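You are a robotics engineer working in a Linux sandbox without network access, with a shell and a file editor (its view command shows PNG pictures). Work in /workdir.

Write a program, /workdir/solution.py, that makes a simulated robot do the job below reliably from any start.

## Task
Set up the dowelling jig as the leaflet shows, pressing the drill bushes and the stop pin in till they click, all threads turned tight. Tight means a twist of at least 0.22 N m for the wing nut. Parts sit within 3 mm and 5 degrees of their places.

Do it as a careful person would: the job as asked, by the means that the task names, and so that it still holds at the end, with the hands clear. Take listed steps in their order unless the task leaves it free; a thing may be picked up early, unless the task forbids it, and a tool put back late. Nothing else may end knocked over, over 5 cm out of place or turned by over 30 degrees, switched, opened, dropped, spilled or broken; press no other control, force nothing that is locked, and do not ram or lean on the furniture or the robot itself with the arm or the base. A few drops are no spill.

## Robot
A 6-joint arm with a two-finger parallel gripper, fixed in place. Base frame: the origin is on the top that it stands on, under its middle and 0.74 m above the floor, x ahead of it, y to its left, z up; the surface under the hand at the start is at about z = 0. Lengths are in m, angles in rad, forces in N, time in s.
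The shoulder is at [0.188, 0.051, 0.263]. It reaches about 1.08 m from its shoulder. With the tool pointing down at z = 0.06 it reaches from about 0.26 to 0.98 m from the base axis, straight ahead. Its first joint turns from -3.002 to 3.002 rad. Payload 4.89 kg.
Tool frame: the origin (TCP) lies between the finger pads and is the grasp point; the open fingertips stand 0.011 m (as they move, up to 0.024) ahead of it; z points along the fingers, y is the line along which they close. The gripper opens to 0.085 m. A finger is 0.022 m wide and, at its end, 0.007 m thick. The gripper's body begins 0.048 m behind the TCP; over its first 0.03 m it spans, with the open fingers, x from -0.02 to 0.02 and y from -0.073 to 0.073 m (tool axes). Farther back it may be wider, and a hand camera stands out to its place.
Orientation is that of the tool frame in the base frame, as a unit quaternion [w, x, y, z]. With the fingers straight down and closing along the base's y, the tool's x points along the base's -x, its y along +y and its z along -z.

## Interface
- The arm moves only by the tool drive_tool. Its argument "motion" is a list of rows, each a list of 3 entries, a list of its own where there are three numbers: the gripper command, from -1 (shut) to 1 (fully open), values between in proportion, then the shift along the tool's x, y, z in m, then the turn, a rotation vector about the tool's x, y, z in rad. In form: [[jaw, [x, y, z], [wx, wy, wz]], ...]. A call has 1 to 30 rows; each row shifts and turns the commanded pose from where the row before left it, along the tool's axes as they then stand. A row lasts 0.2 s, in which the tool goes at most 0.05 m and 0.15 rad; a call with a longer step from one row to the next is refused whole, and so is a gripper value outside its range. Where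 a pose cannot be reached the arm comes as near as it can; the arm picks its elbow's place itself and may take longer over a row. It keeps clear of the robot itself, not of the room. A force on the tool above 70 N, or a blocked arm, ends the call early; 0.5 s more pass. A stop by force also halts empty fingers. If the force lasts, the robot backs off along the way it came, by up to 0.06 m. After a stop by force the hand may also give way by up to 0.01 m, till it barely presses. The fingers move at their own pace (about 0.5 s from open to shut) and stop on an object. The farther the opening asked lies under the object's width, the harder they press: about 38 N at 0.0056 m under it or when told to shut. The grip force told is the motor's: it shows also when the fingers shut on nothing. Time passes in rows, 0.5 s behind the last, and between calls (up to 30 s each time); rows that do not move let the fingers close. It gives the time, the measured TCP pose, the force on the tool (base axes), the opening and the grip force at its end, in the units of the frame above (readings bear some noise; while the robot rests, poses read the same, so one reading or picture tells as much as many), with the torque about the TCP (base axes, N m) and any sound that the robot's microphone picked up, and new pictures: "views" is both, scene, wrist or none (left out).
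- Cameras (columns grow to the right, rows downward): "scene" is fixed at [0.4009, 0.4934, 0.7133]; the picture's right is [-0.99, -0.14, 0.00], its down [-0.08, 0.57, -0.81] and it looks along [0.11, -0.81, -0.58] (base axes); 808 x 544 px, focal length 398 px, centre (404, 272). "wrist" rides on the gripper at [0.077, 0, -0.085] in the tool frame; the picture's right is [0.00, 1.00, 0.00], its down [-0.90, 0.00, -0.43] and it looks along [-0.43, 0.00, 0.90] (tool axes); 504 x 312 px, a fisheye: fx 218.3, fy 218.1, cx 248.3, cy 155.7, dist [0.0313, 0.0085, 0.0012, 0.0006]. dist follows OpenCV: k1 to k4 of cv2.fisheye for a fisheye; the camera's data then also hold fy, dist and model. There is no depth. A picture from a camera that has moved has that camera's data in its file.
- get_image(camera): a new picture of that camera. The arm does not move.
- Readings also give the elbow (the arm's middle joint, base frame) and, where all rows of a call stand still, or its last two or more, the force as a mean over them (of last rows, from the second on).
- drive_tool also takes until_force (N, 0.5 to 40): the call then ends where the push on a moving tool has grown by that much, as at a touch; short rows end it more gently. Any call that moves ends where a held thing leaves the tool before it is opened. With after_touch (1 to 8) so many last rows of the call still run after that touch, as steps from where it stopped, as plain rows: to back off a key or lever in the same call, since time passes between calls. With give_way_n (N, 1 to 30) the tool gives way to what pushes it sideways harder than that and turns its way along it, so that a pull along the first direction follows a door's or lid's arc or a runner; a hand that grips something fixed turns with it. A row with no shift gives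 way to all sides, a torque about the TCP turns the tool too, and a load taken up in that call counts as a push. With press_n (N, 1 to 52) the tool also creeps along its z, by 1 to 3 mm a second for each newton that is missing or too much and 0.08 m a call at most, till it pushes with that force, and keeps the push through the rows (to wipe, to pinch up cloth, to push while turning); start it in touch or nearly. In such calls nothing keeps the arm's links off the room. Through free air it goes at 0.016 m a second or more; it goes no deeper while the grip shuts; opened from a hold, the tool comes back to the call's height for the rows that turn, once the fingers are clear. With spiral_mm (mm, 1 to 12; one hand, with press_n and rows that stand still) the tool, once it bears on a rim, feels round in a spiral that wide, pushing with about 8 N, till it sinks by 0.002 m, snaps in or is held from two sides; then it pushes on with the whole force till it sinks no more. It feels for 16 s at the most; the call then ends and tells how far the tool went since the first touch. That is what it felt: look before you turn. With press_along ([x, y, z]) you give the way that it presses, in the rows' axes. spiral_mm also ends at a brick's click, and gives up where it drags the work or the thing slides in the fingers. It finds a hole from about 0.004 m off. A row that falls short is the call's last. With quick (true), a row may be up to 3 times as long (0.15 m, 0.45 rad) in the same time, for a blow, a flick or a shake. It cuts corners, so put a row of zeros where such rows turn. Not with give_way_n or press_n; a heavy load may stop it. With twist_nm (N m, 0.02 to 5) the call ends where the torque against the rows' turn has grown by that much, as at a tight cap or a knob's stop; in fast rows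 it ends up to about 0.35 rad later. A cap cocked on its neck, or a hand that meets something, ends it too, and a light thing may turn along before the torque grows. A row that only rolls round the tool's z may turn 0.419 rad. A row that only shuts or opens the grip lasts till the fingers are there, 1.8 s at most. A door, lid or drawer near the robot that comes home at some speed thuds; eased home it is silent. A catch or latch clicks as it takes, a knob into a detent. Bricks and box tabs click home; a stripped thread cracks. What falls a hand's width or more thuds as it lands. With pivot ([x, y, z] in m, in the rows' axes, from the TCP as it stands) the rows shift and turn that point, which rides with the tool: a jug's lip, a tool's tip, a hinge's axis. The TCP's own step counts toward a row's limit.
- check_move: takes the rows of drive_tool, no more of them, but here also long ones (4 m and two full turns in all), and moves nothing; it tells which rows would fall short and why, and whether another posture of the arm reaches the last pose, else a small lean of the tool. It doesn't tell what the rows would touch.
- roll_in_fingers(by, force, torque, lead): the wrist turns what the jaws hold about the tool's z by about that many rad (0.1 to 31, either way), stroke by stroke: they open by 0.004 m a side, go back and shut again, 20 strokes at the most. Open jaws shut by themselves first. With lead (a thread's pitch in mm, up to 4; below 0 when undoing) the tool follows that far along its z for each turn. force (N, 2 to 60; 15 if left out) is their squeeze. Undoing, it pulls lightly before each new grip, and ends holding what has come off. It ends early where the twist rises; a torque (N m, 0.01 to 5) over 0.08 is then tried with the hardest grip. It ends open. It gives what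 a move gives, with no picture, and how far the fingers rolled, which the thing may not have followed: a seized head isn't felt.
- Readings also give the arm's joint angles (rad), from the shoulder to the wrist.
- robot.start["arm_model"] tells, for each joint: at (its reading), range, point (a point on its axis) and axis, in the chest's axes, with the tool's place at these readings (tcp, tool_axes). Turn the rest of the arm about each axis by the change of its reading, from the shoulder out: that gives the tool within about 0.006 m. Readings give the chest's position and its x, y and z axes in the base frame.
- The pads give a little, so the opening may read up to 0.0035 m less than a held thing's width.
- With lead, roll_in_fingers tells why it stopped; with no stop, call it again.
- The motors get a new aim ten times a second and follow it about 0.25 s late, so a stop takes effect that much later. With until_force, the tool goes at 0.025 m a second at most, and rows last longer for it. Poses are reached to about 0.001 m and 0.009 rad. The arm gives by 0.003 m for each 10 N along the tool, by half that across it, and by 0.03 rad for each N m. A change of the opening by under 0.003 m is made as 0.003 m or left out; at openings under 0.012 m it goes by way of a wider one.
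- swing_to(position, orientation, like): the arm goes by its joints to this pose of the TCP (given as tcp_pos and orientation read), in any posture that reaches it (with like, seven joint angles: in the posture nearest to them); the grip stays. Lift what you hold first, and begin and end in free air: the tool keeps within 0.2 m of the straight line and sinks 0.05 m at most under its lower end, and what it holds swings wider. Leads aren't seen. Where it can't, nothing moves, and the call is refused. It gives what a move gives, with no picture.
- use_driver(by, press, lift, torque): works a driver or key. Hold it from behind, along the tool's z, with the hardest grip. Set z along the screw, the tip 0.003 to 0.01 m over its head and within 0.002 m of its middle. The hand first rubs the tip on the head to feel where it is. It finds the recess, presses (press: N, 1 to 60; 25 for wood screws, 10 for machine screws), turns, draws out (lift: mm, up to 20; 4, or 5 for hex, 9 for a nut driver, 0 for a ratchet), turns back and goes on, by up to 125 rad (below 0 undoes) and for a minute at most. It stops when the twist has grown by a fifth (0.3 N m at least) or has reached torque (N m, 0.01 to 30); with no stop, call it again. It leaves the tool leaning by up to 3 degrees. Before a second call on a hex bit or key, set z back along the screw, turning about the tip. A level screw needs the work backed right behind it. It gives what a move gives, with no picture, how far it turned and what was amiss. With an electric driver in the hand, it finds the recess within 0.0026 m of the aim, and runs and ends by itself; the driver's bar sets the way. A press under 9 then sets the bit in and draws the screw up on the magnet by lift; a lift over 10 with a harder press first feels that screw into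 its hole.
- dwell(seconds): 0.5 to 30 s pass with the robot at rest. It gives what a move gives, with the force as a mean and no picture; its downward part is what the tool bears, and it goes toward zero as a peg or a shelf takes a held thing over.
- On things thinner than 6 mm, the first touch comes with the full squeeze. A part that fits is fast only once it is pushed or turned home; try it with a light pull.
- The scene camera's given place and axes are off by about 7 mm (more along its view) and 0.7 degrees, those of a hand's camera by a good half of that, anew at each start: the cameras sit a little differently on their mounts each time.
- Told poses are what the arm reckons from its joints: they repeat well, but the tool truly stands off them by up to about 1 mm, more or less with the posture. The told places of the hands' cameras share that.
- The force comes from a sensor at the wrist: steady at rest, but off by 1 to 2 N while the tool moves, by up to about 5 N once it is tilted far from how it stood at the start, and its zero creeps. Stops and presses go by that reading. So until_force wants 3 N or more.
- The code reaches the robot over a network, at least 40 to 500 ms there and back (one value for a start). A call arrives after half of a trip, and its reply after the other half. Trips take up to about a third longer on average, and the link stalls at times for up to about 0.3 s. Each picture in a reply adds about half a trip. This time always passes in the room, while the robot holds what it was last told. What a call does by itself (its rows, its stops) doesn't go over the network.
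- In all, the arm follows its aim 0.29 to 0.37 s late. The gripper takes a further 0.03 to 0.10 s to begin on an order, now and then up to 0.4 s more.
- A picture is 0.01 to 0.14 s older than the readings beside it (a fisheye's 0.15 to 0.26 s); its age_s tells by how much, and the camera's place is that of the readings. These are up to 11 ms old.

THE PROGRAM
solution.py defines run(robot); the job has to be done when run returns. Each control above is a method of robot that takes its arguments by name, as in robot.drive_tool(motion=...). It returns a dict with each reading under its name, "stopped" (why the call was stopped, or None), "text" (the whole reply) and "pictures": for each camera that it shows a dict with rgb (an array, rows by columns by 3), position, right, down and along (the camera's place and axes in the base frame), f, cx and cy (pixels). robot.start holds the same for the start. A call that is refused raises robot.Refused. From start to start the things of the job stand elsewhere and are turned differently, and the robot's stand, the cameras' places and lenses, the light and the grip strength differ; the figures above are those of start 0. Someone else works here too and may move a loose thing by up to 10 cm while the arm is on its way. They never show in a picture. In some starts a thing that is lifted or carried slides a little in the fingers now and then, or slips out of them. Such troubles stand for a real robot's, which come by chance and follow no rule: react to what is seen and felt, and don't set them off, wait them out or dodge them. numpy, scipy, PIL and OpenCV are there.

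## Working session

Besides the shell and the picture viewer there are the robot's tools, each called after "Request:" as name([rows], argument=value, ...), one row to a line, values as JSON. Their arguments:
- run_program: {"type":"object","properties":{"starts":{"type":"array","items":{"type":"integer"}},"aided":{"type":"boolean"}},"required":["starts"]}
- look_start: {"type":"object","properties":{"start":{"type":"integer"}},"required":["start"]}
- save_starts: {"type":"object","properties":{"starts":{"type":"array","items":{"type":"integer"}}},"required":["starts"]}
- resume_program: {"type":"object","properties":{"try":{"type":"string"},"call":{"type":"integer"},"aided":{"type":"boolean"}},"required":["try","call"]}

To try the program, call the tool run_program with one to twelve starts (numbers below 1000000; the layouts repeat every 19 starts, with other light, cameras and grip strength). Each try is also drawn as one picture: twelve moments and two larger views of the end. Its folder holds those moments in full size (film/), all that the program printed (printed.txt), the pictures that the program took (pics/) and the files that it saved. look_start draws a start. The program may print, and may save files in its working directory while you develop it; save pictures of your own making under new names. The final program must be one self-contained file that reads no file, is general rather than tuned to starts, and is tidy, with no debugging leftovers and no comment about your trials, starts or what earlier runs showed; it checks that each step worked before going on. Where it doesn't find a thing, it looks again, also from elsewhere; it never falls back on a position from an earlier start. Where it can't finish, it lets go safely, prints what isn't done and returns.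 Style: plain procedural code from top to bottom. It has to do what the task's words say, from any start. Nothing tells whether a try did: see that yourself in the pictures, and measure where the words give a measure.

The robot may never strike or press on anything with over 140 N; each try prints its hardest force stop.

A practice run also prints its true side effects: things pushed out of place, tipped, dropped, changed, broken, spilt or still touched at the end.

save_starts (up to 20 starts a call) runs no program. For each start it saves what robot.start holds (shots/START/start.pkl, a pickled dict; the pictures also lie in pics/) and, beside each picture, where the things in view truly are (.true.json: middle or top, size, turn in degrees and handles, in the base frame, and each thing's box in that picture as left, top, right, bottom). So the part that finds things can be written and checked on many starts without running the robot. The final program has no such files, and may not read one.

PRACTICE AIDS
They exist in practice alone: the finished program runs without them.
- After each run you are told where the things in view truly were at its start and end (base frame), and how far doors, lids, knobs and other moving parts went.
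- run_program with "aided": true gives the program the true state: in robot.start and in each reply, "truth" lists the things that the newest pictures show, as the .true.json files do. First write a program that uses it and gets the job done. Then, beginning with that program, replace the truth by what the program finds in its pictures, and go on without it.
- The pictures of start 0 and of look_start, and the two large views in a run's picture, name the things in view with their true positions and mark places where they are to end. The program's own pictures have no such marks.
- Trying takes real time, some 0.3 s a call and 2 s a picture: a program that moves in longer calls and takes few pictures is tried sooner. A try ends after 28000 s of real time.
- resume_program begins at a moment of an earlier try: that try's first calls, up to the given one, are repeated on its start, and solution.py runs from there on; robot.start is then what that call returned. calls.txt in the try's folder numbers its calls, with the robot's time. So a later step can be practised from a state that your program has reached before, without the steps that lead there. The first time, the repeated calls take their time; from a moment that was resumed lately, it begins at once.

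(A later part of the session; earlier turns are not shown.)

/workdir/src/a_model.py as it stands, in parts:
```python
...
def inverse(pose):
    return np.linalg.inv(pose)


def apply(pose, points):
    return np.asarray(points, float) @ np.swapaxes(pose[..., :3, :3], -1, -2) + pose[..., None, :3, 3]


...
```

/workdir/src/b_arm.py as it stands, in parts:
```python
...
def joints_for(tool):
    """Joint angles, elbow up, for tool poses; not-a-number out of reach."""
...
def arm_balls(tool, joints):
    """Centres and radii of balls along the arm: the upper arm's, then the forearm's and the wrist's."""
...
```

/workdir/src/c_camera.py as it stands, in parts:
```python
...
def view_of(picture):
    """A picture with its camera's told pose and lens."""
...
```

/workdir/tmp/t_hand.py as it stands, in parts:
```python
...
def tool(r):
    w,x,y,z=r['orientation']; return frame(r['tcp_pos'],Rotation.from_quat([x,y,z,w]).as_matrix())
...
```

Request:
run_program(starts=[0,1,2,3,4,5,6,7,9], aided=true)

```text
start 0: the program ran to its end; ended at 185 s after 169 calls; force stops 0; side effects: none; picture: runs/011_start0/film.png
truly, at the start (base frame, m): jig riser middle [0.739, -0.314, 0.012], turned 135.0 degrees; jig riser middle [0.807, -0.18, 0.012], turned 9.0 degrees; guide bar middle [0.656, 0.046, 0.011], turned -57.0 degrees; red drill bush middle [0.497, -0.006, 0.012], turned 10.0 degrees; yellow drill bush middle [0.427, 0.005, 0.013], turned -18.0 degrees; blue drill bush middle [0.361, -0.118, 0.016], turned 166.0 degrees; stop pin middle [0.474, -0.283, 0.009], turned -37.0 degrees; wing nut middle [0.877, -0.036, 0.009], turned 55.0 degrees; wing nut middle [0.781, -0.12, 0.009], turned -139.0 degrees; jig leaflet middle [0.476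, -0.444, 0.133], turned -177.0 degrees
truly, at the end (base frame, m): jig riser middle [0.739, -0.314, 0.012], turned 135.0 degrees; jig riser middle [0.807, -0.18, 0.012], turned 9.0 degrees; guide bar middle [0.656, 0.046, 0.011], turned -57.0 degrees; red drill bush middle [0.497, -0.006, 0.012], turned 10.0 degrees; yellow drill bush middle [0.427, 0.005, 0.013], turned -18.0 degrees; blue drill bush middle [0.361, -0.118, 0.016], turned 166.0 degrees; wing nut middle [0.877, -0.036, 0.009], turned 55.0 degrees; wing nut middle [0.781, -0.12, 0.009], turned -139.0 degrees; jig leaflet middle [0.476, -0.444, 0.133], turned -177.0 degrees
True 7 [ 0.5488 -0.1779] -179.8 [0.0002 0.0049 0.0059] blk [ 0.26  -0.028] leaf [ 0.4693 -0.3481] -177.0 30
119

start 1: the program ran to its end; ended at 185 s after 168 calls; force stops 0; side effects: none; picture: runs/011_start1/film.png
truly, at the start (base frame, m): jig riser middle [0.811, -0.352, 0.012], turned 19.0 degrees; jig riser middle [0.676, -0.279, 0.012], turned -152.0 degrees; guide bar middle [0.707, -0.184, 0.011], turned -46.0 degrees; red drill bush middle [0.365, 0.012, 0.012], turned 153.0 degrees; yellow drill bush middle [0.348, -0.204, 0.013], turned -52.0 degrees; blue drill bush middle [0.289, -0.139, 0.016], turned -154.0 degrees; stop pin middle [0.493, -0.014, 0.009], turned 19.0 degrees; wing nut middle [0.928, -0.459, 0.009], turned -172.0 degrees; wing nut middle [0.707, -0.462, 0.009], turned -68.0 degrees; jig leaflet middle [0.295, -0.363, 0.133], turned 132.0 degrees; layout dye tin middle [0.411, -0.69, 0.568], turned 137.0 degrees
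truly, at the end (base frame, m): jig riser middle [0.811, -0.352, 0.012], turned 19.0 degrees; jig riser middle [0.676, -0.279, 0.012], turned -152.0 degrees; guide bar middle [0.707, -0.184, 0.011], turned -46.0 degrees; red drill bush middle [0.365, 0.012, 0.012], turned 153.0 degrees; yellow drill bush middle [0.348, -0.204, 0.013], turned -52.0 degrees; blue drill bush middle [0.289, -0.139, 0.016], turned -154.0 degrees; stop pin middle [0.493, -0.014, 0.009], turned 19.0 degrees; wing nut middle [0.928, -0.459, 0.009], turned -172.0 degrees; wing nut middle [0.707, -0.462, 0.009], turned -68.0 degrees; jig leaflet middle [0.295, -0.363, 0.133], turned 132.0 degrees
True 7 [ 0.5455 -0.3026] 135.1 [0.0034 0.0041 0.0062] blk [0.2702 0.168 ] leaf [ 0.3652 -0.2993] 132.0 31
121

start 2: the program ran to its end; ended at 235 s after 169 calls; force stops 0; side effects: none; picture: runs/011_start2/film.png
truly, at the start (base frame, m): jig riser middle [0.526, -0.132, 0.012], turned 171.0 degrees; jig riser middle [0.848, -0.272, 0.012], turned 69.0 degrees; guide bar middle [0.729, -0.159, 0.011], turned 114.0 degrees; red drill bush middle [0.171, -0.211, 0.012], turned 71.0 degrees; yellow drill bush middle [0.332, -0.353, 0.013], turned -103.0 degrees; blue drill bush middle [0.458, -0.376, 0.016], turned 59.0 degrees; stop pin middle [0.248, -0.33, 0.009], turned -80.0 degrees; wing nut middle [0.761, -0.319, 0.009], turned -156.0 degrees; wing nut middle [0.901, -0.216, 0.009], turned -38.0 degrees; jig leaflet middle [0.444, -0.552, 0.133], turned 176.0 degrees
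truly, at the end (base frame, m): jig riser middle [0.526, -0.132, 0.012], turned 171.0 degrees; jig riser middle [0.848, -0.272, 0.012], turned 69.0 degrees; guide bar middle [0.729, -0.159, 0.011], turned 114.0 degrees; red drill bush middle [0.171, -0.211, 0.012], turned 71.0 degrees; yellow drill bush middle [0.332, -0.353, 0.013], turned -103.0 degrees; blue drill bush middle [0.458, -0.376, 0.016], turned 59.0 degrees; stop pin middle [0.248, -0.33, 0.009], turned -80.0 degrees; wing nut middle [0.761, -0.319, 0.009], turned -156.0 degrees; wing nut middle [0.901, -0.216, 0.009], turned -38.0 degrees
True 7 [ 0.5495 -0.277 ] 179.9 [-0.0047  0.0014  0.009 ] blk [ 0.26  -0.028] leaf [ 0.4492 -0.4568] 175.0 34
142

start 3: the program ran to its end; ended at 186 s after 169 calls; force stops 0; side effects: none; picture: runs/011_start3/film.png
truly, at the start (base frame, m): jig riser middle [0.665, -0.533, 0.012], turned 26.0 degrees; jig riser middle [0.708, -0.484, 0.012], turned 11.0 degrees; guide bar middle [0.708, -0.161, 0.011], turned -64.0 degrees; red drill bush middle [0.302, -0.195, 0.012], turned 61.0 degrees; yellow drill bush middle [0.565, -0.026, 0.013], turned 174.0 degrees; blue drill bush middle [0.526, 0.02, 0.016], turned -32.0 degrees; stop pin middle [0.491, -0.418, 0.009], turned -176.0 degrees; wing nut middle [0.865, -0.558, 0.009], turned -93.0 degrees; wing nut middle [0.857, -0.339, 0.009], turned 98.0 degrees
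truly, at the end (base frame, m): jig riser middle [0.665, -0.533, 0.012], turned 26.0 degrees; jig riser middle [0.708, -0.484, 0.012], turned 11.0 degrees; guide bar middle [0.708, -0.161, 0.011], turned -64.0 degrees; red drill bush middle [0.302, -0.195, 0.012], turned 61.0 degrees; yellow drill bush middle [0.565, -0.026, 0.013], turned 174.0 degrees; blue drill bush middle [0.526, 0.02, 0.016], turned -32.0 degrees; stop pin middle [0.491, -0.418, 0.009], turned -176.0 degrees; wing nut middle [0.857, -0.339, 0.009], turned 98.0 degrees
True 7 [ 0.5465 -0.3036] 134.7 [-0.0003 -0.0039  0.0035] blk [ 0.2601 -0.0286] leaf [ 0.4464 -0.4939] 127.0 28
119

start 4: the program ran to its end; ended at 181 s after 169 calls; force stops 0; side effects: none; picture: runs/011_start4/film.png
truly, at the start (base frame, m): jig riser middle [0.78, -0.33, 0.012], turned 32.0 degrees; jig riser middle [0.947, -0.365, 0.012], turned 61.0 degrees; guide bar middle [0.528, -0.169, 0.011], turned 0.0 degrees; red drill bush middle [0.362, -0.381, 0.012], turned 10.0 degrees; yellow drill bush middle [0.382, -0.025, 0.013], turned -160.0 degrees; blue drill bush middle [0.498, -0.042, 0.016], turned 159.0 degrees; stop pin middle [0.207, -0.255, 0.009], turned 76.0 degrees; wing nut middle [0.87, -0.157, 0.009], turned 48.0 degrees; wing nut middle [0.581, -0.054, 0.009], turned 142.0 degrees
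truly, at the end (base frame, m): jig riser middle [0.78, -0.33, 0.012], turned 32.0 degrees; jig riser middle [0.947, -0.365, 0.012], turned 61.0 degrees; guide bar middle [0.528, -0.169, 0.011], turned 0.0 degrees; red drill bush middle [0.362, -0.381, 0.012], turned 10.0 degrees; yellow drill bush middle [0.382, -0.025, 0.013], turned -160.0 degrees; blue drill bush middle [0.498, -0.042, 0.016], turned 159.0 degrees; stop pin middle [0.207, -0.255, 0.009], turned 76.0 degrees; wing nut middle [0.87, -0.157, 0.009], turned 48.0 degrees; wing nut middle [0.581, -0.054, 0.009], turned 142.0 degrees
True 7 [ 0.5493 -0.2788] -180.0 [-0.002  -0.0011 -0.0073] blk [ 0.258 -0.028] leaf [ 0.4294 -0.4538] -175.0 30
120

start 5: the program ran to its end; ended at 201 s after 170 calls; force stops 0; side effects: none; picture: runs/011_start5/film.png
truly, at the start (base frame, m): jig riser middle [0.781, -0.44, 0.012], turned 4.0 degrees; jig riser middle [0.565, -0.025, 0.012], turned -138.0 degrees; guide bar middle [0.596, -0.148, 0.011], turned -4.0 degrees; red drill bush middle [0.503, -0.062, 0.012], turned -69.0 degrees; yellow drill bush middle [0.437, -0.388, 0.013], turned -118.0 degrees; blue drill bush middle [0.369, -0.204, 0.016], turned 76.0 degrees; stop pin middle [0.363, -0.321, 0.009], turned -97.0 degrees; wing nut middle [0.552, -0.392, 0.009], turned 34.0 degrees; wing nut middle [0.753, -0.049, 0.009], turned 73.0 degrees; jig leaflet middle [0.605, -0.592, 0.133], turned -176.0 degrees
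truly, at the end (base frame, m): jig riser middle [0.781, -0.44, 0.012], turned 4.0 degrees; jig riser middle [0.565, -0.025, 0.012], turned -138.0 degrees; guide bar middle [0.596, -0.148, 0.011], turned -4.0 degrees; red drill bush middle [0.503, -0.062, 0.012], turned -69.0 degrees; blue drill bush middle [0.369, -0.204, 0.016], turned 76.0 degrees; stop pin middle [0.363, -0.321, 0.009], turned -97.0 degrees; wing nut middle [0.753, -0.049, 0.009], turned 73.0 degrees
True 7 [ 0.5503 -0.2793] 179.9 [ 0.0005 -0.0018  0.0019] blk [ 0.26  -0.028] leaf [ 0.5999 -0.4944] -177.0 31
125

start 6: the program ran to its end; ended at 183 s after 188 calls; force stops 0; side effects: none; picture: runs/011_start6/film.png
truly, at the start (base frame, m): jig riser middle [0.192, -0.83, 0.012], turned 175.0 degrees; jig riser middle [0.13, -0.835, 0.012], turned -64.0 degrees; guide bar middle [0.289, -0.6, 0.011], turned -90.0 degrees; red drill bush middle [0.218, -0.218, 0.012], turned 68.0 degrees; yellow drill bush middle [0.251, -0.581, 0.013], turned -89.0 degrees; blue drill bush middle [0.379, -0.537, 0.016], turned -62.0 degrees; stop pin middle [0.297, -0.314, 0.009], turned -60.0 degrees; wing nut middle [0.152, -0.924, 0.009], turned -29.0 degrees; wing nut middle [0.301, -0.798, 0.009], turned 176.0 degrees
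truly, at the end (base frame, m): jig riser middle [0.192, -0.83, 0.012], turned 175.0 degrees; guide bar middle [0.289, -0.6, 0.011], turned -90.0 degrees; red drill bush middle [0.218, -0.218, 0.012], turned 68.0 degrees; yellow drill bush middle [0.251, -0.581, 0.013], turned -89.0 degrees; blue drill bush middle [0.379, -0.537, 0.016], turned -62.0 degrees; stop pin middle [0.297, -0.314, 0.009], turned -60.0 degrees; wing nut middle [0.152, -0.924, 0.009], turned -29.0 degrees; wing nut middle [0.301, -0.798, 0.009], turned 176.0 degrees
dy; short by 0.007 m and 0.017 rad; no clear posture reaches the 
CHK would fall short: row 8 (row 8: the arm would meet the robot's body; short by 0.007 m and 0.017 rad; no clear posture reaches the 
CHK would fall short: row 8 (row 8: the arm would meet the robot's body; short by 0.007 m and 0.017 rad; no clear posture reaches the 
CHK would fall short: row 10 (row 10: the arm would meet the robot's body; short by 0.027 m and 0.0 rad; no clear posture reaches the 
CHK would fall short: row 14 (row 14: the arm would meet the robot's body; short by 0.027 m and 0.0 rad; no clear posture reaches the 
CHK would fall short: row 16 (row 16: the arm would meet the robot's body; short by 0.009 m and 0.017 rad; no clear posture reaches th
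CHK would fall short: row 16 (row 16: the arm would meet the robot's body; short by 0.009 m and 0.017 rad; no clear posture reaches th
CHK would fall short: row 16 (row 16: the arm would meet the robot's body; short by 0.009 m and 0.017 rad; no clear posture reaches th
CHK would fall short: row 16 (row 16: the arm would meet the robot's body; short by 0.009 m and 0.017 rad; no clear posture reaches th
CHK would fall short: row 16 (row 16: the arm would meet the robot's body; short by 0.009 m and 0.017 rad; no clear posture reaches th
CHK would fall short: row 16 (row 16: the arm would meet the robot's body; short by 0.009 m and 0.017 rad; no clear posture reaches th
CHK would fall short: row 16 (row 16: the arm would meet the robot's body; short by 0.009 m and 0.017 rad; no clear posture reaches th
CHK would fall short: row 16 (row 16: the arm would meet the robot's body; short by 0.009 m and 0.017 rad; no clear posture reaches th
CHK would fall short: row 16 (row 16: the arm would meet the robot's body; short by 0.009 m and 0.017 rad; no clear posture reaches th
CHK would fall short: row 16 (row 16: the arm would meet the robot's body; short by 0.009 m and 0.017 rad; no clear posture reaches th
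CHK would fall short: row 17 (row 17: the arm would meet the robot's body; short by 0.01 m and 0.017 rad; no clear posture reaches the
CHK would fall short: row 16 (row 16: the arm would meet the robot's body; short by 0.009 m and 0.017 rad; no clear posture reaches th
CHK would fall short: row 19 (row 19: the arm would meet the robot's body; short by 0.027 m and 0.0 rad; no clear posture reaches the 
CHK would fall short: row 16 (row 16: the arm would meet the robot's body; short by 0.008 m and 0.017 rad; no clear posture reaches th
125

start 7: the program ran to its end; ended at 230 s after 178 calls; force stops 0; side effects: none; picture: runs/011_start7/film.png
truly, at the start (base frame, m): jig riser middle [0.478, 0.055, 0.012], turned -63.0 degrees; jig riser middle [0.297, -0.084, 0.012], turned 52.0 degrees; guide bar middle [0.515, -0.185, 0.011], turned -176.0 degrees; red drill bush middle [0.719, -0.229, 0.012], turned -66.0 degrees; yellow drill bush middle [0.792, 0.046, 0.013], turned -149.0 degrees; blue drill bush middle [0.874, 0.042, 0.016], turned -55.0 degrees; stop pin middle [0.941, -0.194, 0.009], turned 27.0 degrees; wing nut middle [0.411, 0.055, 0.009], turned -147.0 degrees; wing nut middle [0.368, -0.308, 0.009], turned 113.0 degrees
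truly, at the end (base frame, m): jig riser middle [0.478, 0.055, 0.012], turned -63.0 degrees; jig riser middle [0.297, -0.084, 0.012], turned 52.0 degrees; guide bar middle [0.515, -0.185, 0.011], turned -176.0 degrees; red drill bush middle [0.719, -0.229, 0.012], turned -66.0 degrees; stop pin middle [0.941, -0.194, 0.009], turned 27.0 degrees; wing nut middle [0.411, 0.055, 0.009], turned -147.0 degrees; wing nut middle [0.368, -0.308, 0.009], turned 113.0 degrees
True 7 [ 0.5995 -0.0723] -0.0 [ 0.0023  0.003  -0.0072] blk [ 0.26  -0.028] leaf [0.5096 0.1327] 6.0 34
drive_tool stopped in row 11: the arm was blocked (upper arm on something outside); the commanded pose is now the measured one
drive_tool stopped in row 5: the arm was blocked (upper arm on something outside); the commanded pose is now the measured one
139

start 9: the program ran to its end; ended at 194 s after 168 calls; force stops 0; side effects: none; picture: runs/011_start9/film.png
truly, at the start (base frame, m): jig riser middle [0.941, -0.01, 0.012], turned 134.0 degrees; jig riser middle [0.786, -0.289, 0.012], turned 94.0 degrees; guide bar middle [0.541, 0.033, 0.011], turned 168.0 degrees; red drill bush middle [0.203, -0.12, 0.012], turned -64.0 degrees; yellow drill bush middle [0.25, -0.3, 0.013], turned 91.0 degrees; blue drill bush middle [0.42, -0.25, 0.016], turned 158.0 degrees; stop pin middle [0.428, -0.087, 0.009], turned 60.0 degrees; wing nut middle [0.814, -0.085, 0.009], turned -123.0 degrees
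truly, at the end (base frame, m): jig riser middle [0.941, -0.01, 0.012], turned 134.0 degrees; jig riser middle [0.786, -0.289, 0.012], turned 94.0 degrees; guide bar middle [0.541, 0.033, 0.011], turned 168.0 degrees; blue drill bush middle [0.42, -0.25, 0.016], turned 158.0 degrees; stop pin middle [0.428, -0.087, 0.009], turned 60.0 degrees; wing nut middle [0.814, -0.085, 0.009], turned -123.0 degrees; wing nut middle [0.64, -0.283, 0.009], turned -47.0 degrees; jig leaflet middle [0.584, -0.478, 0.133], turned 173.0 degrees
True 7 [ 0.5992 -0.1769] 179.7 [ 0.0014 -0.0006 -0.0069] blk [ 0.26  -0.028] leaf [ 0.5982 -0.3819] 172.0 31
123
```

Request:
run_program(starts=[10,11,12,13,14,15,16,18], aided=true)

```text
start 10: the program ran to its end; ended at 170 s after 166 calls; force stops 0; side effects: none; picture: runs/012_start10/film.png
truly, at the start (base frame, m): jig riser middle [0.49, -0.105, 0.012], turned -108.0 degrees; jig riser middle [0.865, -0.106, 0.012], turned -157.0 degrees; guide bar middle [0.577, -0.156, 0.011], turned 0.0 degrees; red drill bush middle [0.356, -0.42, 0.012], turned -78.0 degrees; yellow drill bush middle [0.369, -0.076, 0.013], turned -67.0 degrees; blue drill bush middle [0.54, -0.4, 0.016], turned -33.0 degrees; stop pin middle [0.643, -0.091, 0.009], turned 122.0 degrees; wing nut middle [0.93, -0.388, 0.009], turned 123.0 degrees; wing nut middle [0.926, -0.277, 0.009], turned -156.0 degrees
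truly, at the end (base frame, m): jig riser middle [0.49, -0.105, 0.012], turned -108.0 degrees; jig riser middle [0.865, -0.106, 0.012], turned -157.0 degrees; guide bar middle [0.577, -0.156, 0.011], turned 0.0 degrees; red drill bush middle [0.356, -0.42, 0.012], turned -78.0 degrees; yellow drill bush middle [0.369, -0.076, 0.013], turned -67.0 degrees; blue drill bush middle [0.54, -0.4, 0.016], turned -33.0 degrees; stop pin middle [0.643, -0.091, 0.009], turned 122.0 degrees; wing nut middle [0.93, -0.388, 0.009], turned 123.0 degrees; wing nut middle [0.926, -0.277, 0.009], turned -156.0 degrees; jig leaflet middle [0.656, -0.541, 0.133], turned 178.0 degrees
True 7 [ 0.6005 -0.2775] -179.9 [-0.0022 -0.0011  0.0051] blk [ 0.26  -0.028] leaf [ 0.6608 -0.4474] 178.0 29
112

start 11: the program ran to its end; ended at 204 s after 167 calls; force stops 0; side effects: none; picture: runs/012_start11/film.png
truly, at the start (base frame, m): jig riser middle [0.785, -0.136, 0.012], turned -34.0 degrees; jig riser middle [0.849, -0.242, 0.012], turned -24.0 degrees; guide bar middle [0.636, -0.035, 0.011], turned -118.0 degrees; red drill bush middle [0.434, -0.125, 0.012], turned -39.0 degrees; yellow drill bush middle [0.347, -0.133, 0.013], turned -155.0 degrees; blue drill bush middle [0.209, -0.251, 0.016], turned 21.0 degrees; stop pin middle [0.315, -0.367, 0.009], turned -62.0 degrees; wing nut middle [0.578, -0.386, 0.009], turned -82.0 degrees; wing nut middle [0.957, -0.354, 0.009], turned -118.0 degrees; jig leaflet middle [0.547, -0.556, 0.133], turned 174.0 degrees
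truly, at the end (base frame, m): jig riser middle [0.785, -0.136, 0.012], turned -34.0 degrees; jig riser middle [0.849, -0.242, 0.012], turned -24.0 degrees; guide bar middle [0.636, -0.035, 0.011], turned -118.0 degrees; red drill bush middle [0.434, -0.125, 0.012], turned -39.0 degrees; yellow drill bush middle [0.347, -0.133, 0.013], turned -155.0 degrees; blue drill bush middle [0.209, -0.251, 0.016], turned 21.0 degrees; stop pin middle [0.315, -0.367, 0.009], turned -62.0 degrees; wing nut middle [0.578, -0.386, 0.009], turned -82.0 degrees; wing nut middle [0.957, -0.354, 0.009], turned -118.0 degrees; jig leaflet middle [0.547, -0.556, 0.133], turned 174.0 degrees
True 7 [ 0.5999 -0.2776] -179.9 [ 0.0001 -0.0019 -0.0085] blk [ 0.26  -0.028] leaf [ 0.5553 -0.4627] 174.0 32
128

start 12: the program ran to its end; ended at 229 s after 168 calls; force stops 0; side effects: none; picture: runs/012_start12/film.png
truly, at the start (base frame, m): jig riser middle [0.375, -0.068, 0.012], turned 80.0 degrees; jig riser middle [0.406, -0.135, 0.012], turned -69.0 degrees; guide bar middle [0.563, -0.542, 0.011], turned 153.0 degrees; red drill bush middle [0.491, -0.366, 0.012], turned 132.0 degrees; yellow drill bush middle [0.83, -0.441, 0.013], turned -151.0 degrees; blue drill bush middle [0.791, -0.351, 0.016], turned 85.0 degrees; stop pin middle [0.776, -0.6, 0.009], turned 165.0 degrees; wing nut middle [0.34, -0.23, 0.009], turned 85.0 degrees; wing nut middle [0.416, -0.245, 0.009], turned 17.0 degrees; jig leaflet middle [0.706, -0.015, 0.133], turned -34.0 degrees; layout dye tin middle [0.721, 0.125, 0.568], turned -43.0 degrees
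truly, at the end (base frame, m): jig riser middle [0.375, -0.068, 0.012], turned 80.0 degrees; jig riser middle [0.406, -0.135, 0.012], turned -69.0 degrees; guide bar middle [0.563, -0.542, 0.011], turned 153.0 degrees; red drill bush middle [0.491, -0.366, 0.012], turned 132.0 degrees; yellow drill bush middle [0.83, -0.441, 0.013], turned -151.0 degrees; blue drill bush middle [0.791, -0.351, 0.016], turned 85.0 degrees; stop pin middle [0.776, -0.6, 0.009], turned 165.0 degrees; wing nut middle [0.34, -0.23, 0.009], turned 85.0 degrees; wing nut middle [0.416, -0.245, 0.009], turned 17.0 degrees; jig leaflet middle [0.706, -0.015, 0.133], turned -34.0 degrees
True 7 [ 0.586  -0.2637] -44.7 [-0.0039 -0.003  -0.0087] blk [ 0.2601 -0.0285] leaf [ 0.6523 -0.0971] -34.0 34
140

start 13: the program ran to its end; ended at 205 s after 169 calls; force stops 0; side effects: none; picture: runs/012_start13/film.png
truly, at the start (base frame, m): jig riser middle [0.334, 0.104, 0.012], turned -155.0 degrees; jig riser middle [0.408, -0.162, 0.012], turned -179.0 degrees; guide bar middle [0.486, -0.371, 0.011], turned -50.0 degrees; red drill bush middle [0.647, -0.459, 0.012], turned 36.0 degrees; yellow drill bush middle [0.648, -0.098, 0.013], turned 77.0 degrees; blue drill bush middle [0.849, -0.318, 0.016], turned 117.0 degrees; stop pin middle [0.751, -0.512, 0.009], turned -70.0 degrees; wing nut middle [0.283, -0.264, 0.009], turned -67.0 degrees; wing nut middle [0.483, 0.018, 0.009], turned -78.0 degrees; jig leaflet middle [0.793, 0.008, 0.133], turned -36.0 degrees
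truly, at the end (base frame, m): jig riser middle [0.334, 0.104, 0.012], turned -155.0 degrees; jig riser middle [0.408, -0.162, 0.012], turned -179.0 degrees; guide bar middle [0.486, -0.371, 0.011], turned -50.0 degrees; red drill bush middle [0.647, -0.459, 0.012], turned 36.0 degrees; yellow drill bush middle [0.648, -0.098, 0.013], turned 77.0 degrees; blue drill bush middle [0.849, -0.318, 0.016], turned 117.0 degrees; stop pin middle [0.751, -0.512, 0.009], turned -70.0 degrees; wing nut middle [0.283, -0.264, 0.009], turned -67.0 degrees; wing nut middle [0.483, 0.018, 0.009], turned -78.0 degrees; jig leaflet middle [0.793, 0.008, 0.133], turned -36.0 degrees
True 7 [ 0.5851 -0.1912] -44.8 [-0.0019  0.0011 -0.0061] blk [ 0.2601 -0.0286] leaf [ 0.7368 -0.0671] -37.0 32
130

start 14: the program ran to its end; ended at 166 s after 166 calls; force stops 0; side effects: none; picture: runs/012_start14/film.png
truly, at the start (base frame, m): jig riser middle [1.026, -0.184, 0.012], turned 68.0 degrees; jig riser middle [0.861, -0.256, 0.012], turned -137.0 degrees; guide bar middle [0.654, -0.007, 0.011], turned -2.0 degrees; red drill bush middle [0.591, -0.096, 0.012], turned -68.0 degrees; yellow drill bush middle [0.405, -0.437, 0.013], turned -135.0 degrees; blue drill bush middle [0.361, -0.349, 0.016], turned -41.0 degrees; stop pin middle [0.482, -0.083, 0.009], turned -99.0 degrees; wing nut middle [0.94, -0.291, 0.009], turned 167.0 degrees; wing nut middle [0.629, -0.152, 0.009], turned -169.0 degrees; jig leaflet middle [0.719, -0.49, 0.133], turned -171.0 degrees
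truly, at the end (base frame, m): jig riser middle [1.026, -0.184, 0.012], turned 68.0 degrees; jig riser middle [0.861, -0.256, 0.012], turned -137.0 degrees; guide bar middle [0.654, -0.007, 0.011], turned -2.0 degrees; red drill bush middle [0.591, -0.096, 0.012], turned -68.0 degrees; yellow drill bush middle [0.405, -0.437, 0.013], turned -135.0 degrees; blue drill bush middle [0.361, -0.349, 0.016], turned -41.0 degrees; stop pin middle [0.482, -0.083, 0.009], turned -99.0 degrees; wing nut middle [0.94, -0.291, 0.009], turned 167.0 degrees; wing nut middle [0.629, -0.152, 0.009], turned -169.0 degrees; jig leaflet middle [0.719, -0.49, 0.133], turned -171.0 degrees
True 7 [ 0.5996 -0.228 ] -180.0 [-0.005   0.0007  0.0037] blk [ 0.26  -0.028] leaf [ 0.7047 -0.398 ] -171.0 27
111

start 15: the program ran to its end; ended at 169 s after 168 calls; force stops 0; side effects: none; picture: runs/012_start15/film.png
truly, at the start (base frame, m): jig riser middle [0.661, -0.386, 0.012], turned -169.0 degrees; jig riser middle [0.922, -0.093, 0.012], turned 39.0 degrees; guide bar middle [0.6, -0.077, 0.011], turned 34.0 degrees; red drill bush middle [0.361, -0.382, 0.012], turned 156.0 degrees; yellow drill bush middle [0.426, -0.243, 0.013], turned 82.0 degrees; blue drill bush middle [0.435, -0.106, 0.016], turned -2.0 degrees; stop pin middle [0.33, -0.134, 0.009], turned 55.0 degrees; wing nut middle [0.829, -0.271, 0.009], turned -179.0 degrees; wing nut middle [0.893, -0.212, 0.009], turned -78.0 degrees; jig leaflet middle [0.629, -0.589, 0.133], turned -176.0 degrees
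truly, at the end (base frame, m): jig riser middle [0.922, -0.093, 0.012], turned 39.0 degrees; guide bar middle [0.6, -0.077, 0.011], turned 34.0 degrees; red drill bush middle [0.361, -0.382, 0.012], turned 156.0 degrees; yellow drill bush middle [0.426, -0.243, 0.013], turned 82.0 degrees; blue drill bush middle [0.435, -0.106, 0.016], turned -2.0 degrees; stop pin middle [0.33, -0.134, 0.009], turned 55.0 degrees; wing nut middle [0.829, -0.271, 0.009], turned -179.0 degrees; wing nut middle [0.893, -0.212, 0.009], turned -78.0 degrees
True 7 [ 0.6003 -0.2776] 180.0 [-0.0024  0.0025 -0.0055] blk [ 0.26  -0.028] leaf [ 0.6253 -0.4926] -177.0 28
113

start 16: the program ran to its end; ended at 188 s after 172 calls; force stops 0; side effects: none; picture: runs/012_start16/film.png
truly, at the start (base frame, m): jig riser middle [0.686, -0.264, 0.012], turned -54.0 degrees; jig riser middle [0.981, -0.057, 0.012], turned 129.0 degrees; guide bar middle [0.757, 0.079, 0.011], turned -174.0 degrees; red drill bush middle [0.367, 0.054, 0.012], turned -116.0 degrees; yellow drill bush middle [0.383, -0.303, 0.013], turned -37.0 degrees; blue drill bush middle [0.44, 0.042, 0.016], turned -61.0 degrees; stop pin middle [0.414, -0.147, 0.009], turned -77.0 degrees; wing nut middle [1.036, -0.21, 0.009], turned -72.0 degrees; wing nut middle [0.827, -0.068, 0.009], turned 54.0 degrees; jig leaflet middle [0.686, -0.419, 0.133], turned 177.0 degrees
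truly, at the end (base frame, m): jig riser middle [0.686, -0.264, 0.012], turned -54.0 degrees; jig riser middle [0.981, -0.057, 0.012], turned 129.0 degrees; guide bar middle [0.757, 0.079, 0.011], turned -174.0 degrees; red drill bush middle [0.367, 0.054, 0.012], turned -116.0 degrees; yellow drill bush middle [0.383, -0.303, 0.013], turned -37.0 degrees; blue drill bush middle [0.44, 0.042, 0.016], turned -61.0 degrees; stop pin middle [0.414, -0.147, 0.009], turned -77.0 degrees; wing nut middle [1.036, -0.21, 0.009], turned -72.0 degrees; wing nut middle [0.827, -0.068, 0.009], turned 54.0 degrees; jig leaflet middle [0.686, -0.419, 0.133], turned 177.0 degrees
True 7 [ 0.6004 -0.1281] 180.0 [-0.0029 -0.0008 -0.0085] blk [ 0.26  -0.028] leaf [ 0.6953 -0.3231] 177.0 30
121

start 18: the program ran to its end; ended at 172 s after 192 calls; force stops 0; side effects: none; picture: runs/012_start18/film.png
truly, at the start (base frame, m): jig riser middle [0.656, -0.112, 0.012], turned -81.0 degrees; jig riser middle [0.783, -0.124, 0.012], turned -12.0 degrees; guide bar middle [0.545, 0.026, 0.011], turned 93.0 degrees; red drill bush middle [0.476, -0.067, 0.012], turned -93.0 degrees; yellow drill bush middle [0.4, -0.363, 0.013], turned -57.0 degrees; blue drill bush middle [0.34, -0.422, 0.016], turned -91.0 degrees; stop pin middle [0.404, -0.064, 0.009], turned 33.0 degrees; wing nut middle [0.798, -0.291, 0.009], turned -92.0 degrees; wing nut middle [0.661, -0.332, 0.009], turned 160.0 degrees; jig leaflet middle [0.599, -0.52, 0.133], turned 173.0 degrees
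truly, at the end (base frame, m): jig riser middle [0.656, -0.112, 0.012], turned -81.0 degrees; jig riser middle [0.783, -0.124, 0.012], turned -12.0 degrees; guide bar middle [0.545, 0.026, 0.011], turned 93.0 degrees; red drill bush middle [0.476, -0.067, 0.012], turned -93.0 degrees; yellow drill bush middle [0.4, -0.363, 0.013], turned -57.0 degrees; blue drill bush middle [0.34, -0.422, 0.016], turned -91.0 degrees; stop pin middle [0.404, -0.064, 0.009], turned 33.0 degrees; wing nut middle [0.798, -0.291, 0.009], turned -92.0 degrees; wing nut middle [0.661, -0.332, 0.009], turned 160.0 degrees; jig leaflet middle [0.599, -0.52, 0.133], turned 173.0 degrees
t's body; short by 0.008 m and 0.017 rad; no clear posture reache
CHK would fall short: row 12, 13 (row 12: the arm would meet the robot's body; short by 0.008 m and 0.017 rad; no clear posture reache
CHK would fall short: row 12, 13 (row 12: the arm would meet the robot's body; short by 0.008 m and 0.017 rad; no clear posture reache
CHK would fall short: row 14, 15 (row 14: the arm would meet the robot's body; short by 0.015 m and 0.052 rad; no clear posture reache
CHK would fall short: row 18, 19 (row 18: the arm would meet the robot's body; short by 0.027 m and 0.0 rad; no clear posture reaches 
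CHK would fall short: row 21 (row 21: the arm would meet the robot's body; short by 0.023 m and 0.052 rad; no clear posture reaches th
CHK would fall short: row 21 (row 21: the arm would meet the robot's body; short by 0.023 m and 0.052 rad; no clear posture reaches th
CHK would fall short: row 21 (row 21: the arm would meet the robot's body; short by 0.023 m and 0.052 rad; no clear posture reaches th
CHK would fall short: row 21 (row 21: the arm would meet the robot's body; short by 0.023 m and 0.052 rad; no clear posture reaches th
CHK would fall short: row 21 (row 21: the arm would meet the robot's body; short by 0.023 m and 0.052 rad; no clear posture reaches th
CHK would fall short: row 21 (row 21: the arm would meet the robot's body; short by 0.023 m and 0.052 rad; no clear posture reaches th
CHK would fall short: row 21 (row 21: the arm would meet the robot's body; short by 0.023 m and 0.052 rad; no clear posture reaches th
CHK would fall short: row 21 (row 21: the arm would meet the robot's body; short by 0.023 m and 0.052 rad; no clear posture reaches th
CHK would fall short: row 21 (row 21: the arm would meet the robot's body; short by 0.022 m and 0.052 rad; no clear posture reaches th
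CHK would fall short: row 21 (row 21: the arm would meet the robot's body; short by 0.022 m and 0.052 rad; no clear posture reaches th
CHK would fall short: row 22 (row 22: the arm would meet the robot's body; short by 0.024 m and 0.035 rad; no clear posture reaches th
CHK would fall short: row 21 (row 21: the arm would meet the robot's body; short by 0.021 m and 0.052 rad; no clear posture reaches th
CHK would fall short: row 24 (row 24: the arm would meet the robot's body; short by 0.053 m and 0.0 rad; no clear posture reaches the 
CHK would fall short: row 21 (row 21: the arm would meet the robot's body; short by 0.021 m and 0.052 rad; no clear posture reaches th
115
```

View /workdir/runs/011_start7/film.png

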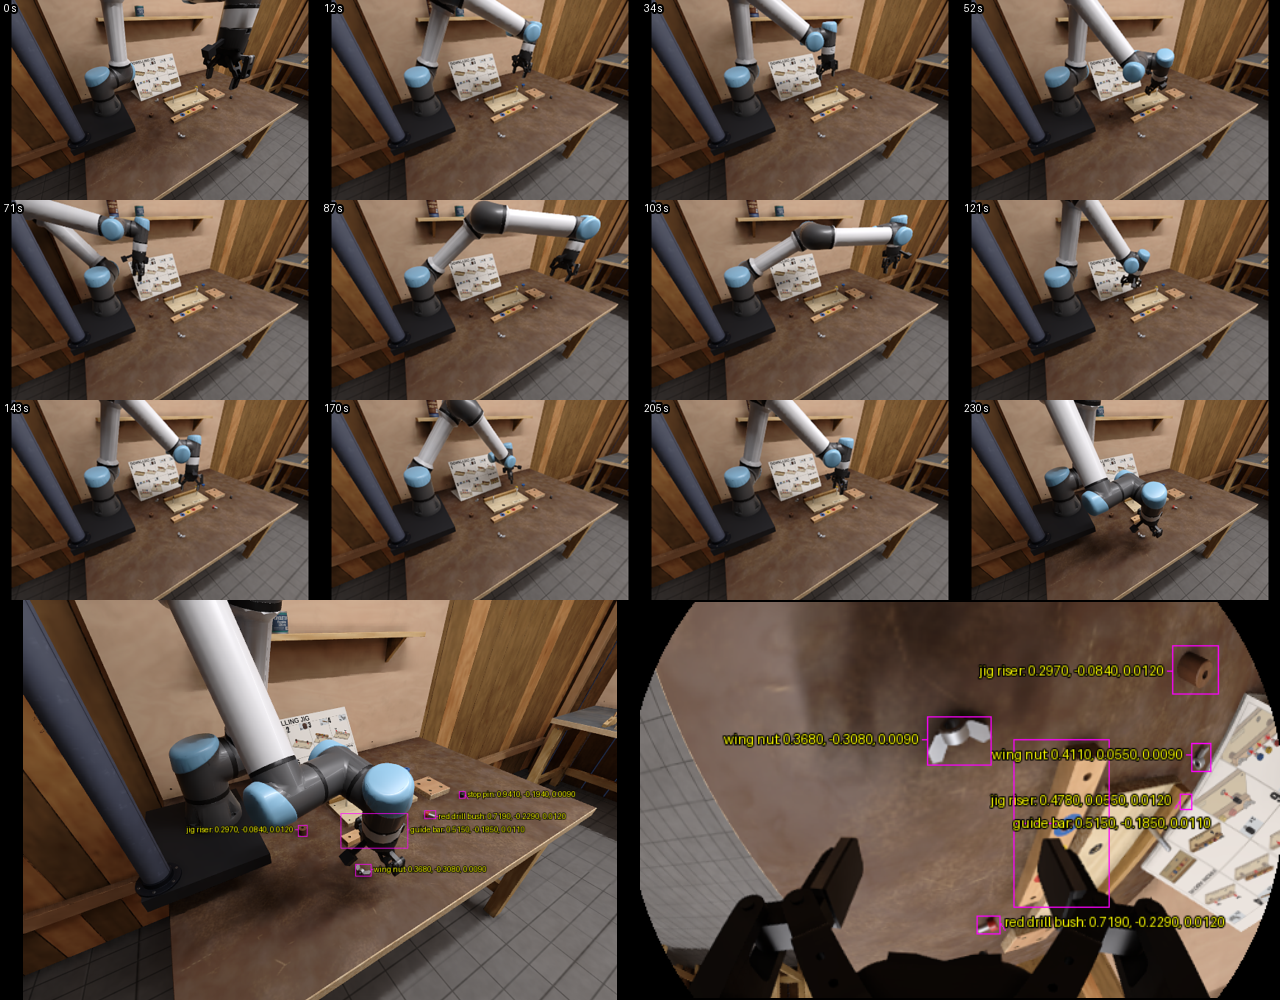

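```bash
cd /workdir && grep -n -i "blocked" runs/011_start7/calls.txt | cut -c1-600 | head; sed -n 1,6p runs/011_start7/calls.txt | cut -c1-300; ls runs/011_start7 runs/011_start7/film | head -40; for s in 011_start6 012_start18 012_start16; do grep -c CHK runs/$s/printed.txt; grep -v CHK runs/$s/printed.txt; done; grep -h -v CHK runs/01[12]_*/printed.txt | grep -i "no " 
```

```text
1 0.1 s get_image
2 1.0 s check_move
3 4.5 s drive_tool
4 5.6 s swing_to
5 6.7 s drive_tool
6 6.9 s get_image
runs/011_start7:
calls.txt
data.pkl
film
film.png
pics
printed.txt
solution.py

runs/011_start7/film:
00_0s.png
01_12s.png
02_34s.png
03_52s.png
04_71s.png
05_87s.png
06_103s.png
07_121s.png
08_143s.png
09_170s.png
10_205s.png
11_230s.png
21
True 7 [ 0.1703 -0.5995] 90.1 [ 0.0009 -0.004  -0.0018] blk [ 0.26  -0.028] leaf [-0.0198 -0.5348] 96.0 30
125
21
True 7 [ 0.5501 -0.2282] -179.9 [0.0024 0.0008 0.0074] blk [ 0.26  -0.028] leaf [ 0.6105 -0.4231] 173.0 28
115
0
True 7 [ 0.6004 -0.1281] 180.0 [-0.0029 -0.0008 -0.0085] blk [ 0.26  -0.028] leaf [ 0.6953 -0.3231] 177.0 30
121
```

```bash
cd /workdir && cat > tmp/lib.py <<'EOF'
import sys,pickle,glob,json,time
def load(*names):
    src=''.join(open('/workdir/src/'+n).read() for n in names)
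    g={}
    exec(compile(src,'sol','exec'),g)
    return g
def runs():
    out={}
    for f in sorted(glob.glob('/workdir/runs/01[012]_start*/data.pkl')):
        out[int(f.split('start')[1].split('/')[0])]=f
    return dict(sorted(out.items()))
EOF
cat > tmp/t_blk.py <<'EOF'
import sys; sys.path.insert(0,'tmp')
from lib import *
globals().update(load('a_model.py','b_arm.py','c_camera.py','d_jig.py','e_move.py'))
np.set_printoptions(precision=3,suppress=True,linewidth=200)
d=pickle.load(open(runs()[7],'rb'))
for i,(p,w) in enumerate(d['pics']):
    v=view_of(p); tool=v.told@inverse(d['told']); q=joints_for(tool)
    c,r=arm_balls(tool,q)
    cj=apply(inverse(d['jig']),c)
    print(i,tool[:3,3],q,'upper',cj[3],cj[5])
EOF
python3 tmp/t_blk.py; sed -n 100,178p runs/011_start7/calls.txt | tr '\n' ';'
```

```text
0 [ 0.635 -0.018  0.311] [-0.178  0.271  1.606  1.8    1.778 -1.211] upper [-0.448  0.196  0.509] [-0.403  0.188  0.673]
1 [ 0.656 -0.085  0.22 ] [-0.337  0.459  1.552  1.803  1.641 -0.331] upper [-0.387  0.165  0.492] [-0.316  0.14   0.644]
2 [ 0.6   -0.094  0.194] [-0.562  0.327  1.856  1.975  1.26  -2.164] upper [-0.397  0.146  0.504] [-0.351  0.116  0.665]
3 [ 0.61  -0.057  0.191] [-0.316  0.394  1.733  1.903  1.641 -2.423] upper [-0.403  0.173  0.498] [-0.341  0.153  0.655]
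4 [ 0.544 -0.083  0.22 ] [-0.498  0.044  2.221  2.461  1.473  2.653] upper [-0.464  0.188  0.518] [-0.457  0.185  0.688]
5 [ 0.599 -0.176  0.15 ] [-0.746  0.519  1.715  1.786  1.131  0.726] upper [-0.353  0.088  0.484] [-0.291  0.031  0.632]
6 [ 0.568 -0.159  0.16 ] [-0.81   0.293  2.128  2.346  1.034  0.7  ] upper [-0.389  0.114  0.507] [-0.355  0.079  0.67 ]
7 [ 0.18  -0.319  0.245] [-1.685 -0.232  2.267  1.835  1.482  0.399] upper [-0.396  0.115  0.511] [-0.391  0.154  0.677]
8 [0.265 0.024 0.244] [-0.454 -0.644  2.479  1.636  1.663 -0.442] upper [-0.617  0.263  0.467] [-0.708  0.308  0.603]
9 [0.525 0.034 0.245] [-0.197  0.132  1.921  1.837  1.61  -0.19 ] upper [-0.48   0.201  0.516] [-0.458  0.197  0.684]
10 [ 0.516 -0.302  0.245] [-0.808  0.312  1.693  1.795  1.627 -0.278] upper [-0.386  0.111  0.506] [-0.35   0.073  0.667]
11 [ 0.784 -0.275  0.245] [-0.504  0.869  0.798  1.476  1.676 -0.491] upper [-0.302  0.099  0.428] [-0.189  0.037  0.537]
12 [0.779 0.063 0.245] [-0.059  0.712  1.078  1.603  1.69  -0.568] upper [-0.365  0.2    0.456] [-0.254  0.194  0.585]
13 [0.964 0.076 0.245] [-0.014  1.144  0.349  1.603  1.759 -2.118] upper [-0.306  0.207  0.369] [-0.151  0.205  0.439]
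14 [ 0.952 -0.241  0.246] [-0.396  1.087  0.478  1.769  1.62  -1.955] upper [-0.278  0.112  0.382] [-0.139  0.054  0.461]
15 [0.481 0.11  0.085] [ 0.068  0.335  2.298  2.62   1.793 -1.499] upper [-0.465  0.216  0.504] [-0.41   0.22   0.664]
16 [0.508 0.052 0.098] [-0.375  0.324  2.207  2.27   1.24  -1.501] upper [-0.413  0.171  0.505] [-0.363  0.151  0.666]
17 [ 0.347 -0.059  0.085] [-0.512  0.09   2.607  2.583  1.759 -1.024] upper [-0.452  0.181  0.517] [-0.439  0.174  0.686]
18 [ 0.329 -0.127  0.086] [-1.164  0.119  2.526  2.186  1.307 -1.284] upper [-0.401  0.099  0.516] [-0.393  0.081  0.685]
19 [ 0.545 -0.139  0.164] [-0.442  0.281  2.047  2.307  1.787 -1.487] upper [-0.417  0.167  0.508] [-0.374  0.147  0.671]
20 [ 0.517 -0.241  0.164] [-0.91   0.328  1.95   2.011  1.24  -1.514] upper [-0.38   0.092  0.504] [-0.347  0.049  0.665]
21 [ 0.749 -0.183  0.085] [-0.374  0.796  1.421  2.182  1.789 -1.416] upper [-0.32   0.134  0.441] [-0.206  0.09   0.56 ]
22 [ 0.724 -0.227  0.103] [-0.651  0.71   1.558  2.215  1.198 -1.712] upper [-0.324  0.081  0.456] [-0.236  0.014  0.585]
23 [0.746 0.076 0.086] [-0.048  0.69   1.707  2.594  1.677 -2.676] upper [-0.371  0.202  0.46 ] [-0.263  0.197  0.591]
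24 [0.767 0.045 0.101] [-0.271  0.713  1.592  2.305  1.153 -2.333] upper [-0.342  0.161  0.456] [-0.235  0.131  0.584]
25 [0.828 0.072 0.089] [-0.048  0.826  1.42   2.443  1.676 -2.673] upper [-0.346  0.201  0.436] [-0.221  0.195  0.551]
26 [0.827 0.025 0.093] [-0.302  0.83   1.435  2.314  1.059 -2.847] upper [-0.319  0.148  0.435] [-0.199  0.111  0.55 ]
27 [ 0.895 -0.164  0.082] [-0.34   0.989  1.118  2.324  1.615 -2.961] upper [-0.293  0.131  0.403] [-0.159  0.084  0.497]
28 [ 0.893 -0.185  0.086] [-0.508  0.979  1.204  2.402  1.102 -2.495] upper [-0.288  0.09   0.405] [-0.164  0.021  0.5  ]
29 [0.441 0.101 0.082] [ 0.033  0.287  2.34   2.506  1.758 -1.006] upper [-0.472  0.213  0.508] [-0.424  0.214  0.671]
30 [0.435 0.037 0.095] [-0.554  0.148  2.555  2.572  1.165 -1.139] upper [-0.435  0.17   0.515] [-0.414  0.157  0.683]
31 [ 0.417 -0.283  0.082] [-0.852  0.376  2.226  2.561  1.785 -1.37 ] upper [-0.374  0.093  0.5  ] [-0.333  0.046  0.658]
32 [ 0.381 -0.335  0.096] [-1.302  0.34   2.211  2.331  1.207 -1.379] upper [-0.384  0.027  0.503] [-0.369 -0.028  0.664]
100 136.3 s drive_tool;101 136.5 s get_image;102 136.8 s check_move;103 140.5 s drive_tool;104 141.6 s swing_to;105 142.7 s drive_tool;106 143.0 s get_image;107 143.4 s check_move;108 146.3 s drive_tool;109 147.3 s swing_to;110 148.5 s drive_tool;111 148.7 s get_image;112 149.1 s check_move;113 152.2 s drive_tool;114 153.3 s swing_to;115 154.4 s drive_tool;116 154.7 s get_image;117 155.0 s check_move;118 157.7 s drive_tool;119 158.8 s swing_to;120 159.9 s drive_tool;121 160.1 s get_image;122 160.5 s check_move;123 164.4 s drive_tool;124 164.7 s check_move;125 167.1 s drive_tool;126 167.4 s check_move;127 169.8 s drive_tool;128 170.9 s swing_to;129 172.0 s drive_tool;130 172.3 s get_image;131 172.6 s check_move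;132 175.6 s drive_tool;133 176.7 s swing_to;134 177.7 s drive_tool;135 177.9 s get_image;136 178.4 s check_move;137 181.3 s drive_tool;138 182.4 s swing_to;139 183.5 s drive_tool;140 183.7 s get_image;141 184.1 s check_move;142 186.8 s drive_tool;143 187.9 s swing_to;144 189.0 s drive_tool;145 189.2 s get_image;146 189.6 s check_move;147 191.8 s drive_tool;148 193.0 s swing_to;149 194.0 s drive_tool;150 194.2 s get_image;151 194.6 s check_move;152 197.2 s drive_tool;153 198.3 s swing_to;154 199.4 s drive_tool;155 199.6 s get_image;156 200.0 s check_move;157 205.1 s drive_tool;158 208.4 s drive_tool;159 209.5 s swing_to;160 210.6 s drive_tool;161 210.8 s get_image;162 211.2 s check_move;163 214.1 s drive_tool;164 215.2 s swing_to;165 216.3 s drive_tool;166 216.5 s get_image;167 216.9 s check_move;168 218.0 s drive_tool;169 220.7 s drive_tool;170 222.0 s drive_tool;171 223.1 s swing_to;172 224.2 s drive_tool;173 224.4 s get_image;174 224.7 s check_move;175 227.4 s drive_tool;176 228.5 s swing_to;177 229.6 s drive_tool;178 229.8 s get_image;
```

View /workdir/runs/011_start7/film/09_170s.png

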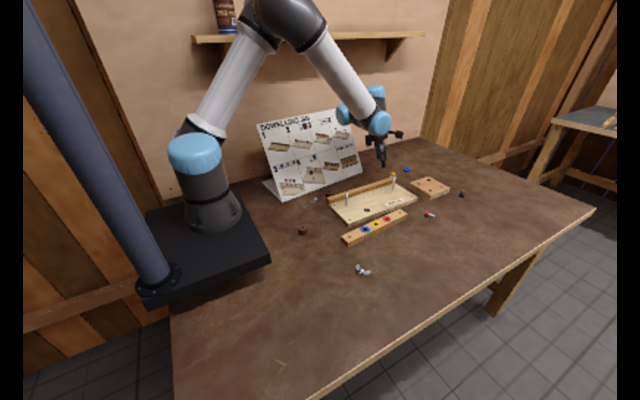

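```bash
cd /workdir
cat > tmp/t_m.py <<'EOF'
import sys; sys.path.insert(0,'tmp')
from lib import *
import numpy as np, cv2
from PIL import Image
s=int(sys.argv[1]); d=pickle.load(open(runs()[s],'rb'))
ims=[np.asarray(p['rgb']) for p,w in d['pics'][d['n0']:d['n1']]]
while len(ims)<9: ims.append(np.asarray(d['pics'][0][0]['rgb']))
Image.fromarray(np.vstack([np.hstack(ims[i*3:i*3+3]) for i in range(3)])).save('tmp/a.png')
EOF
python3 tmp/t_m.py 4
```

```text
(no output)
```

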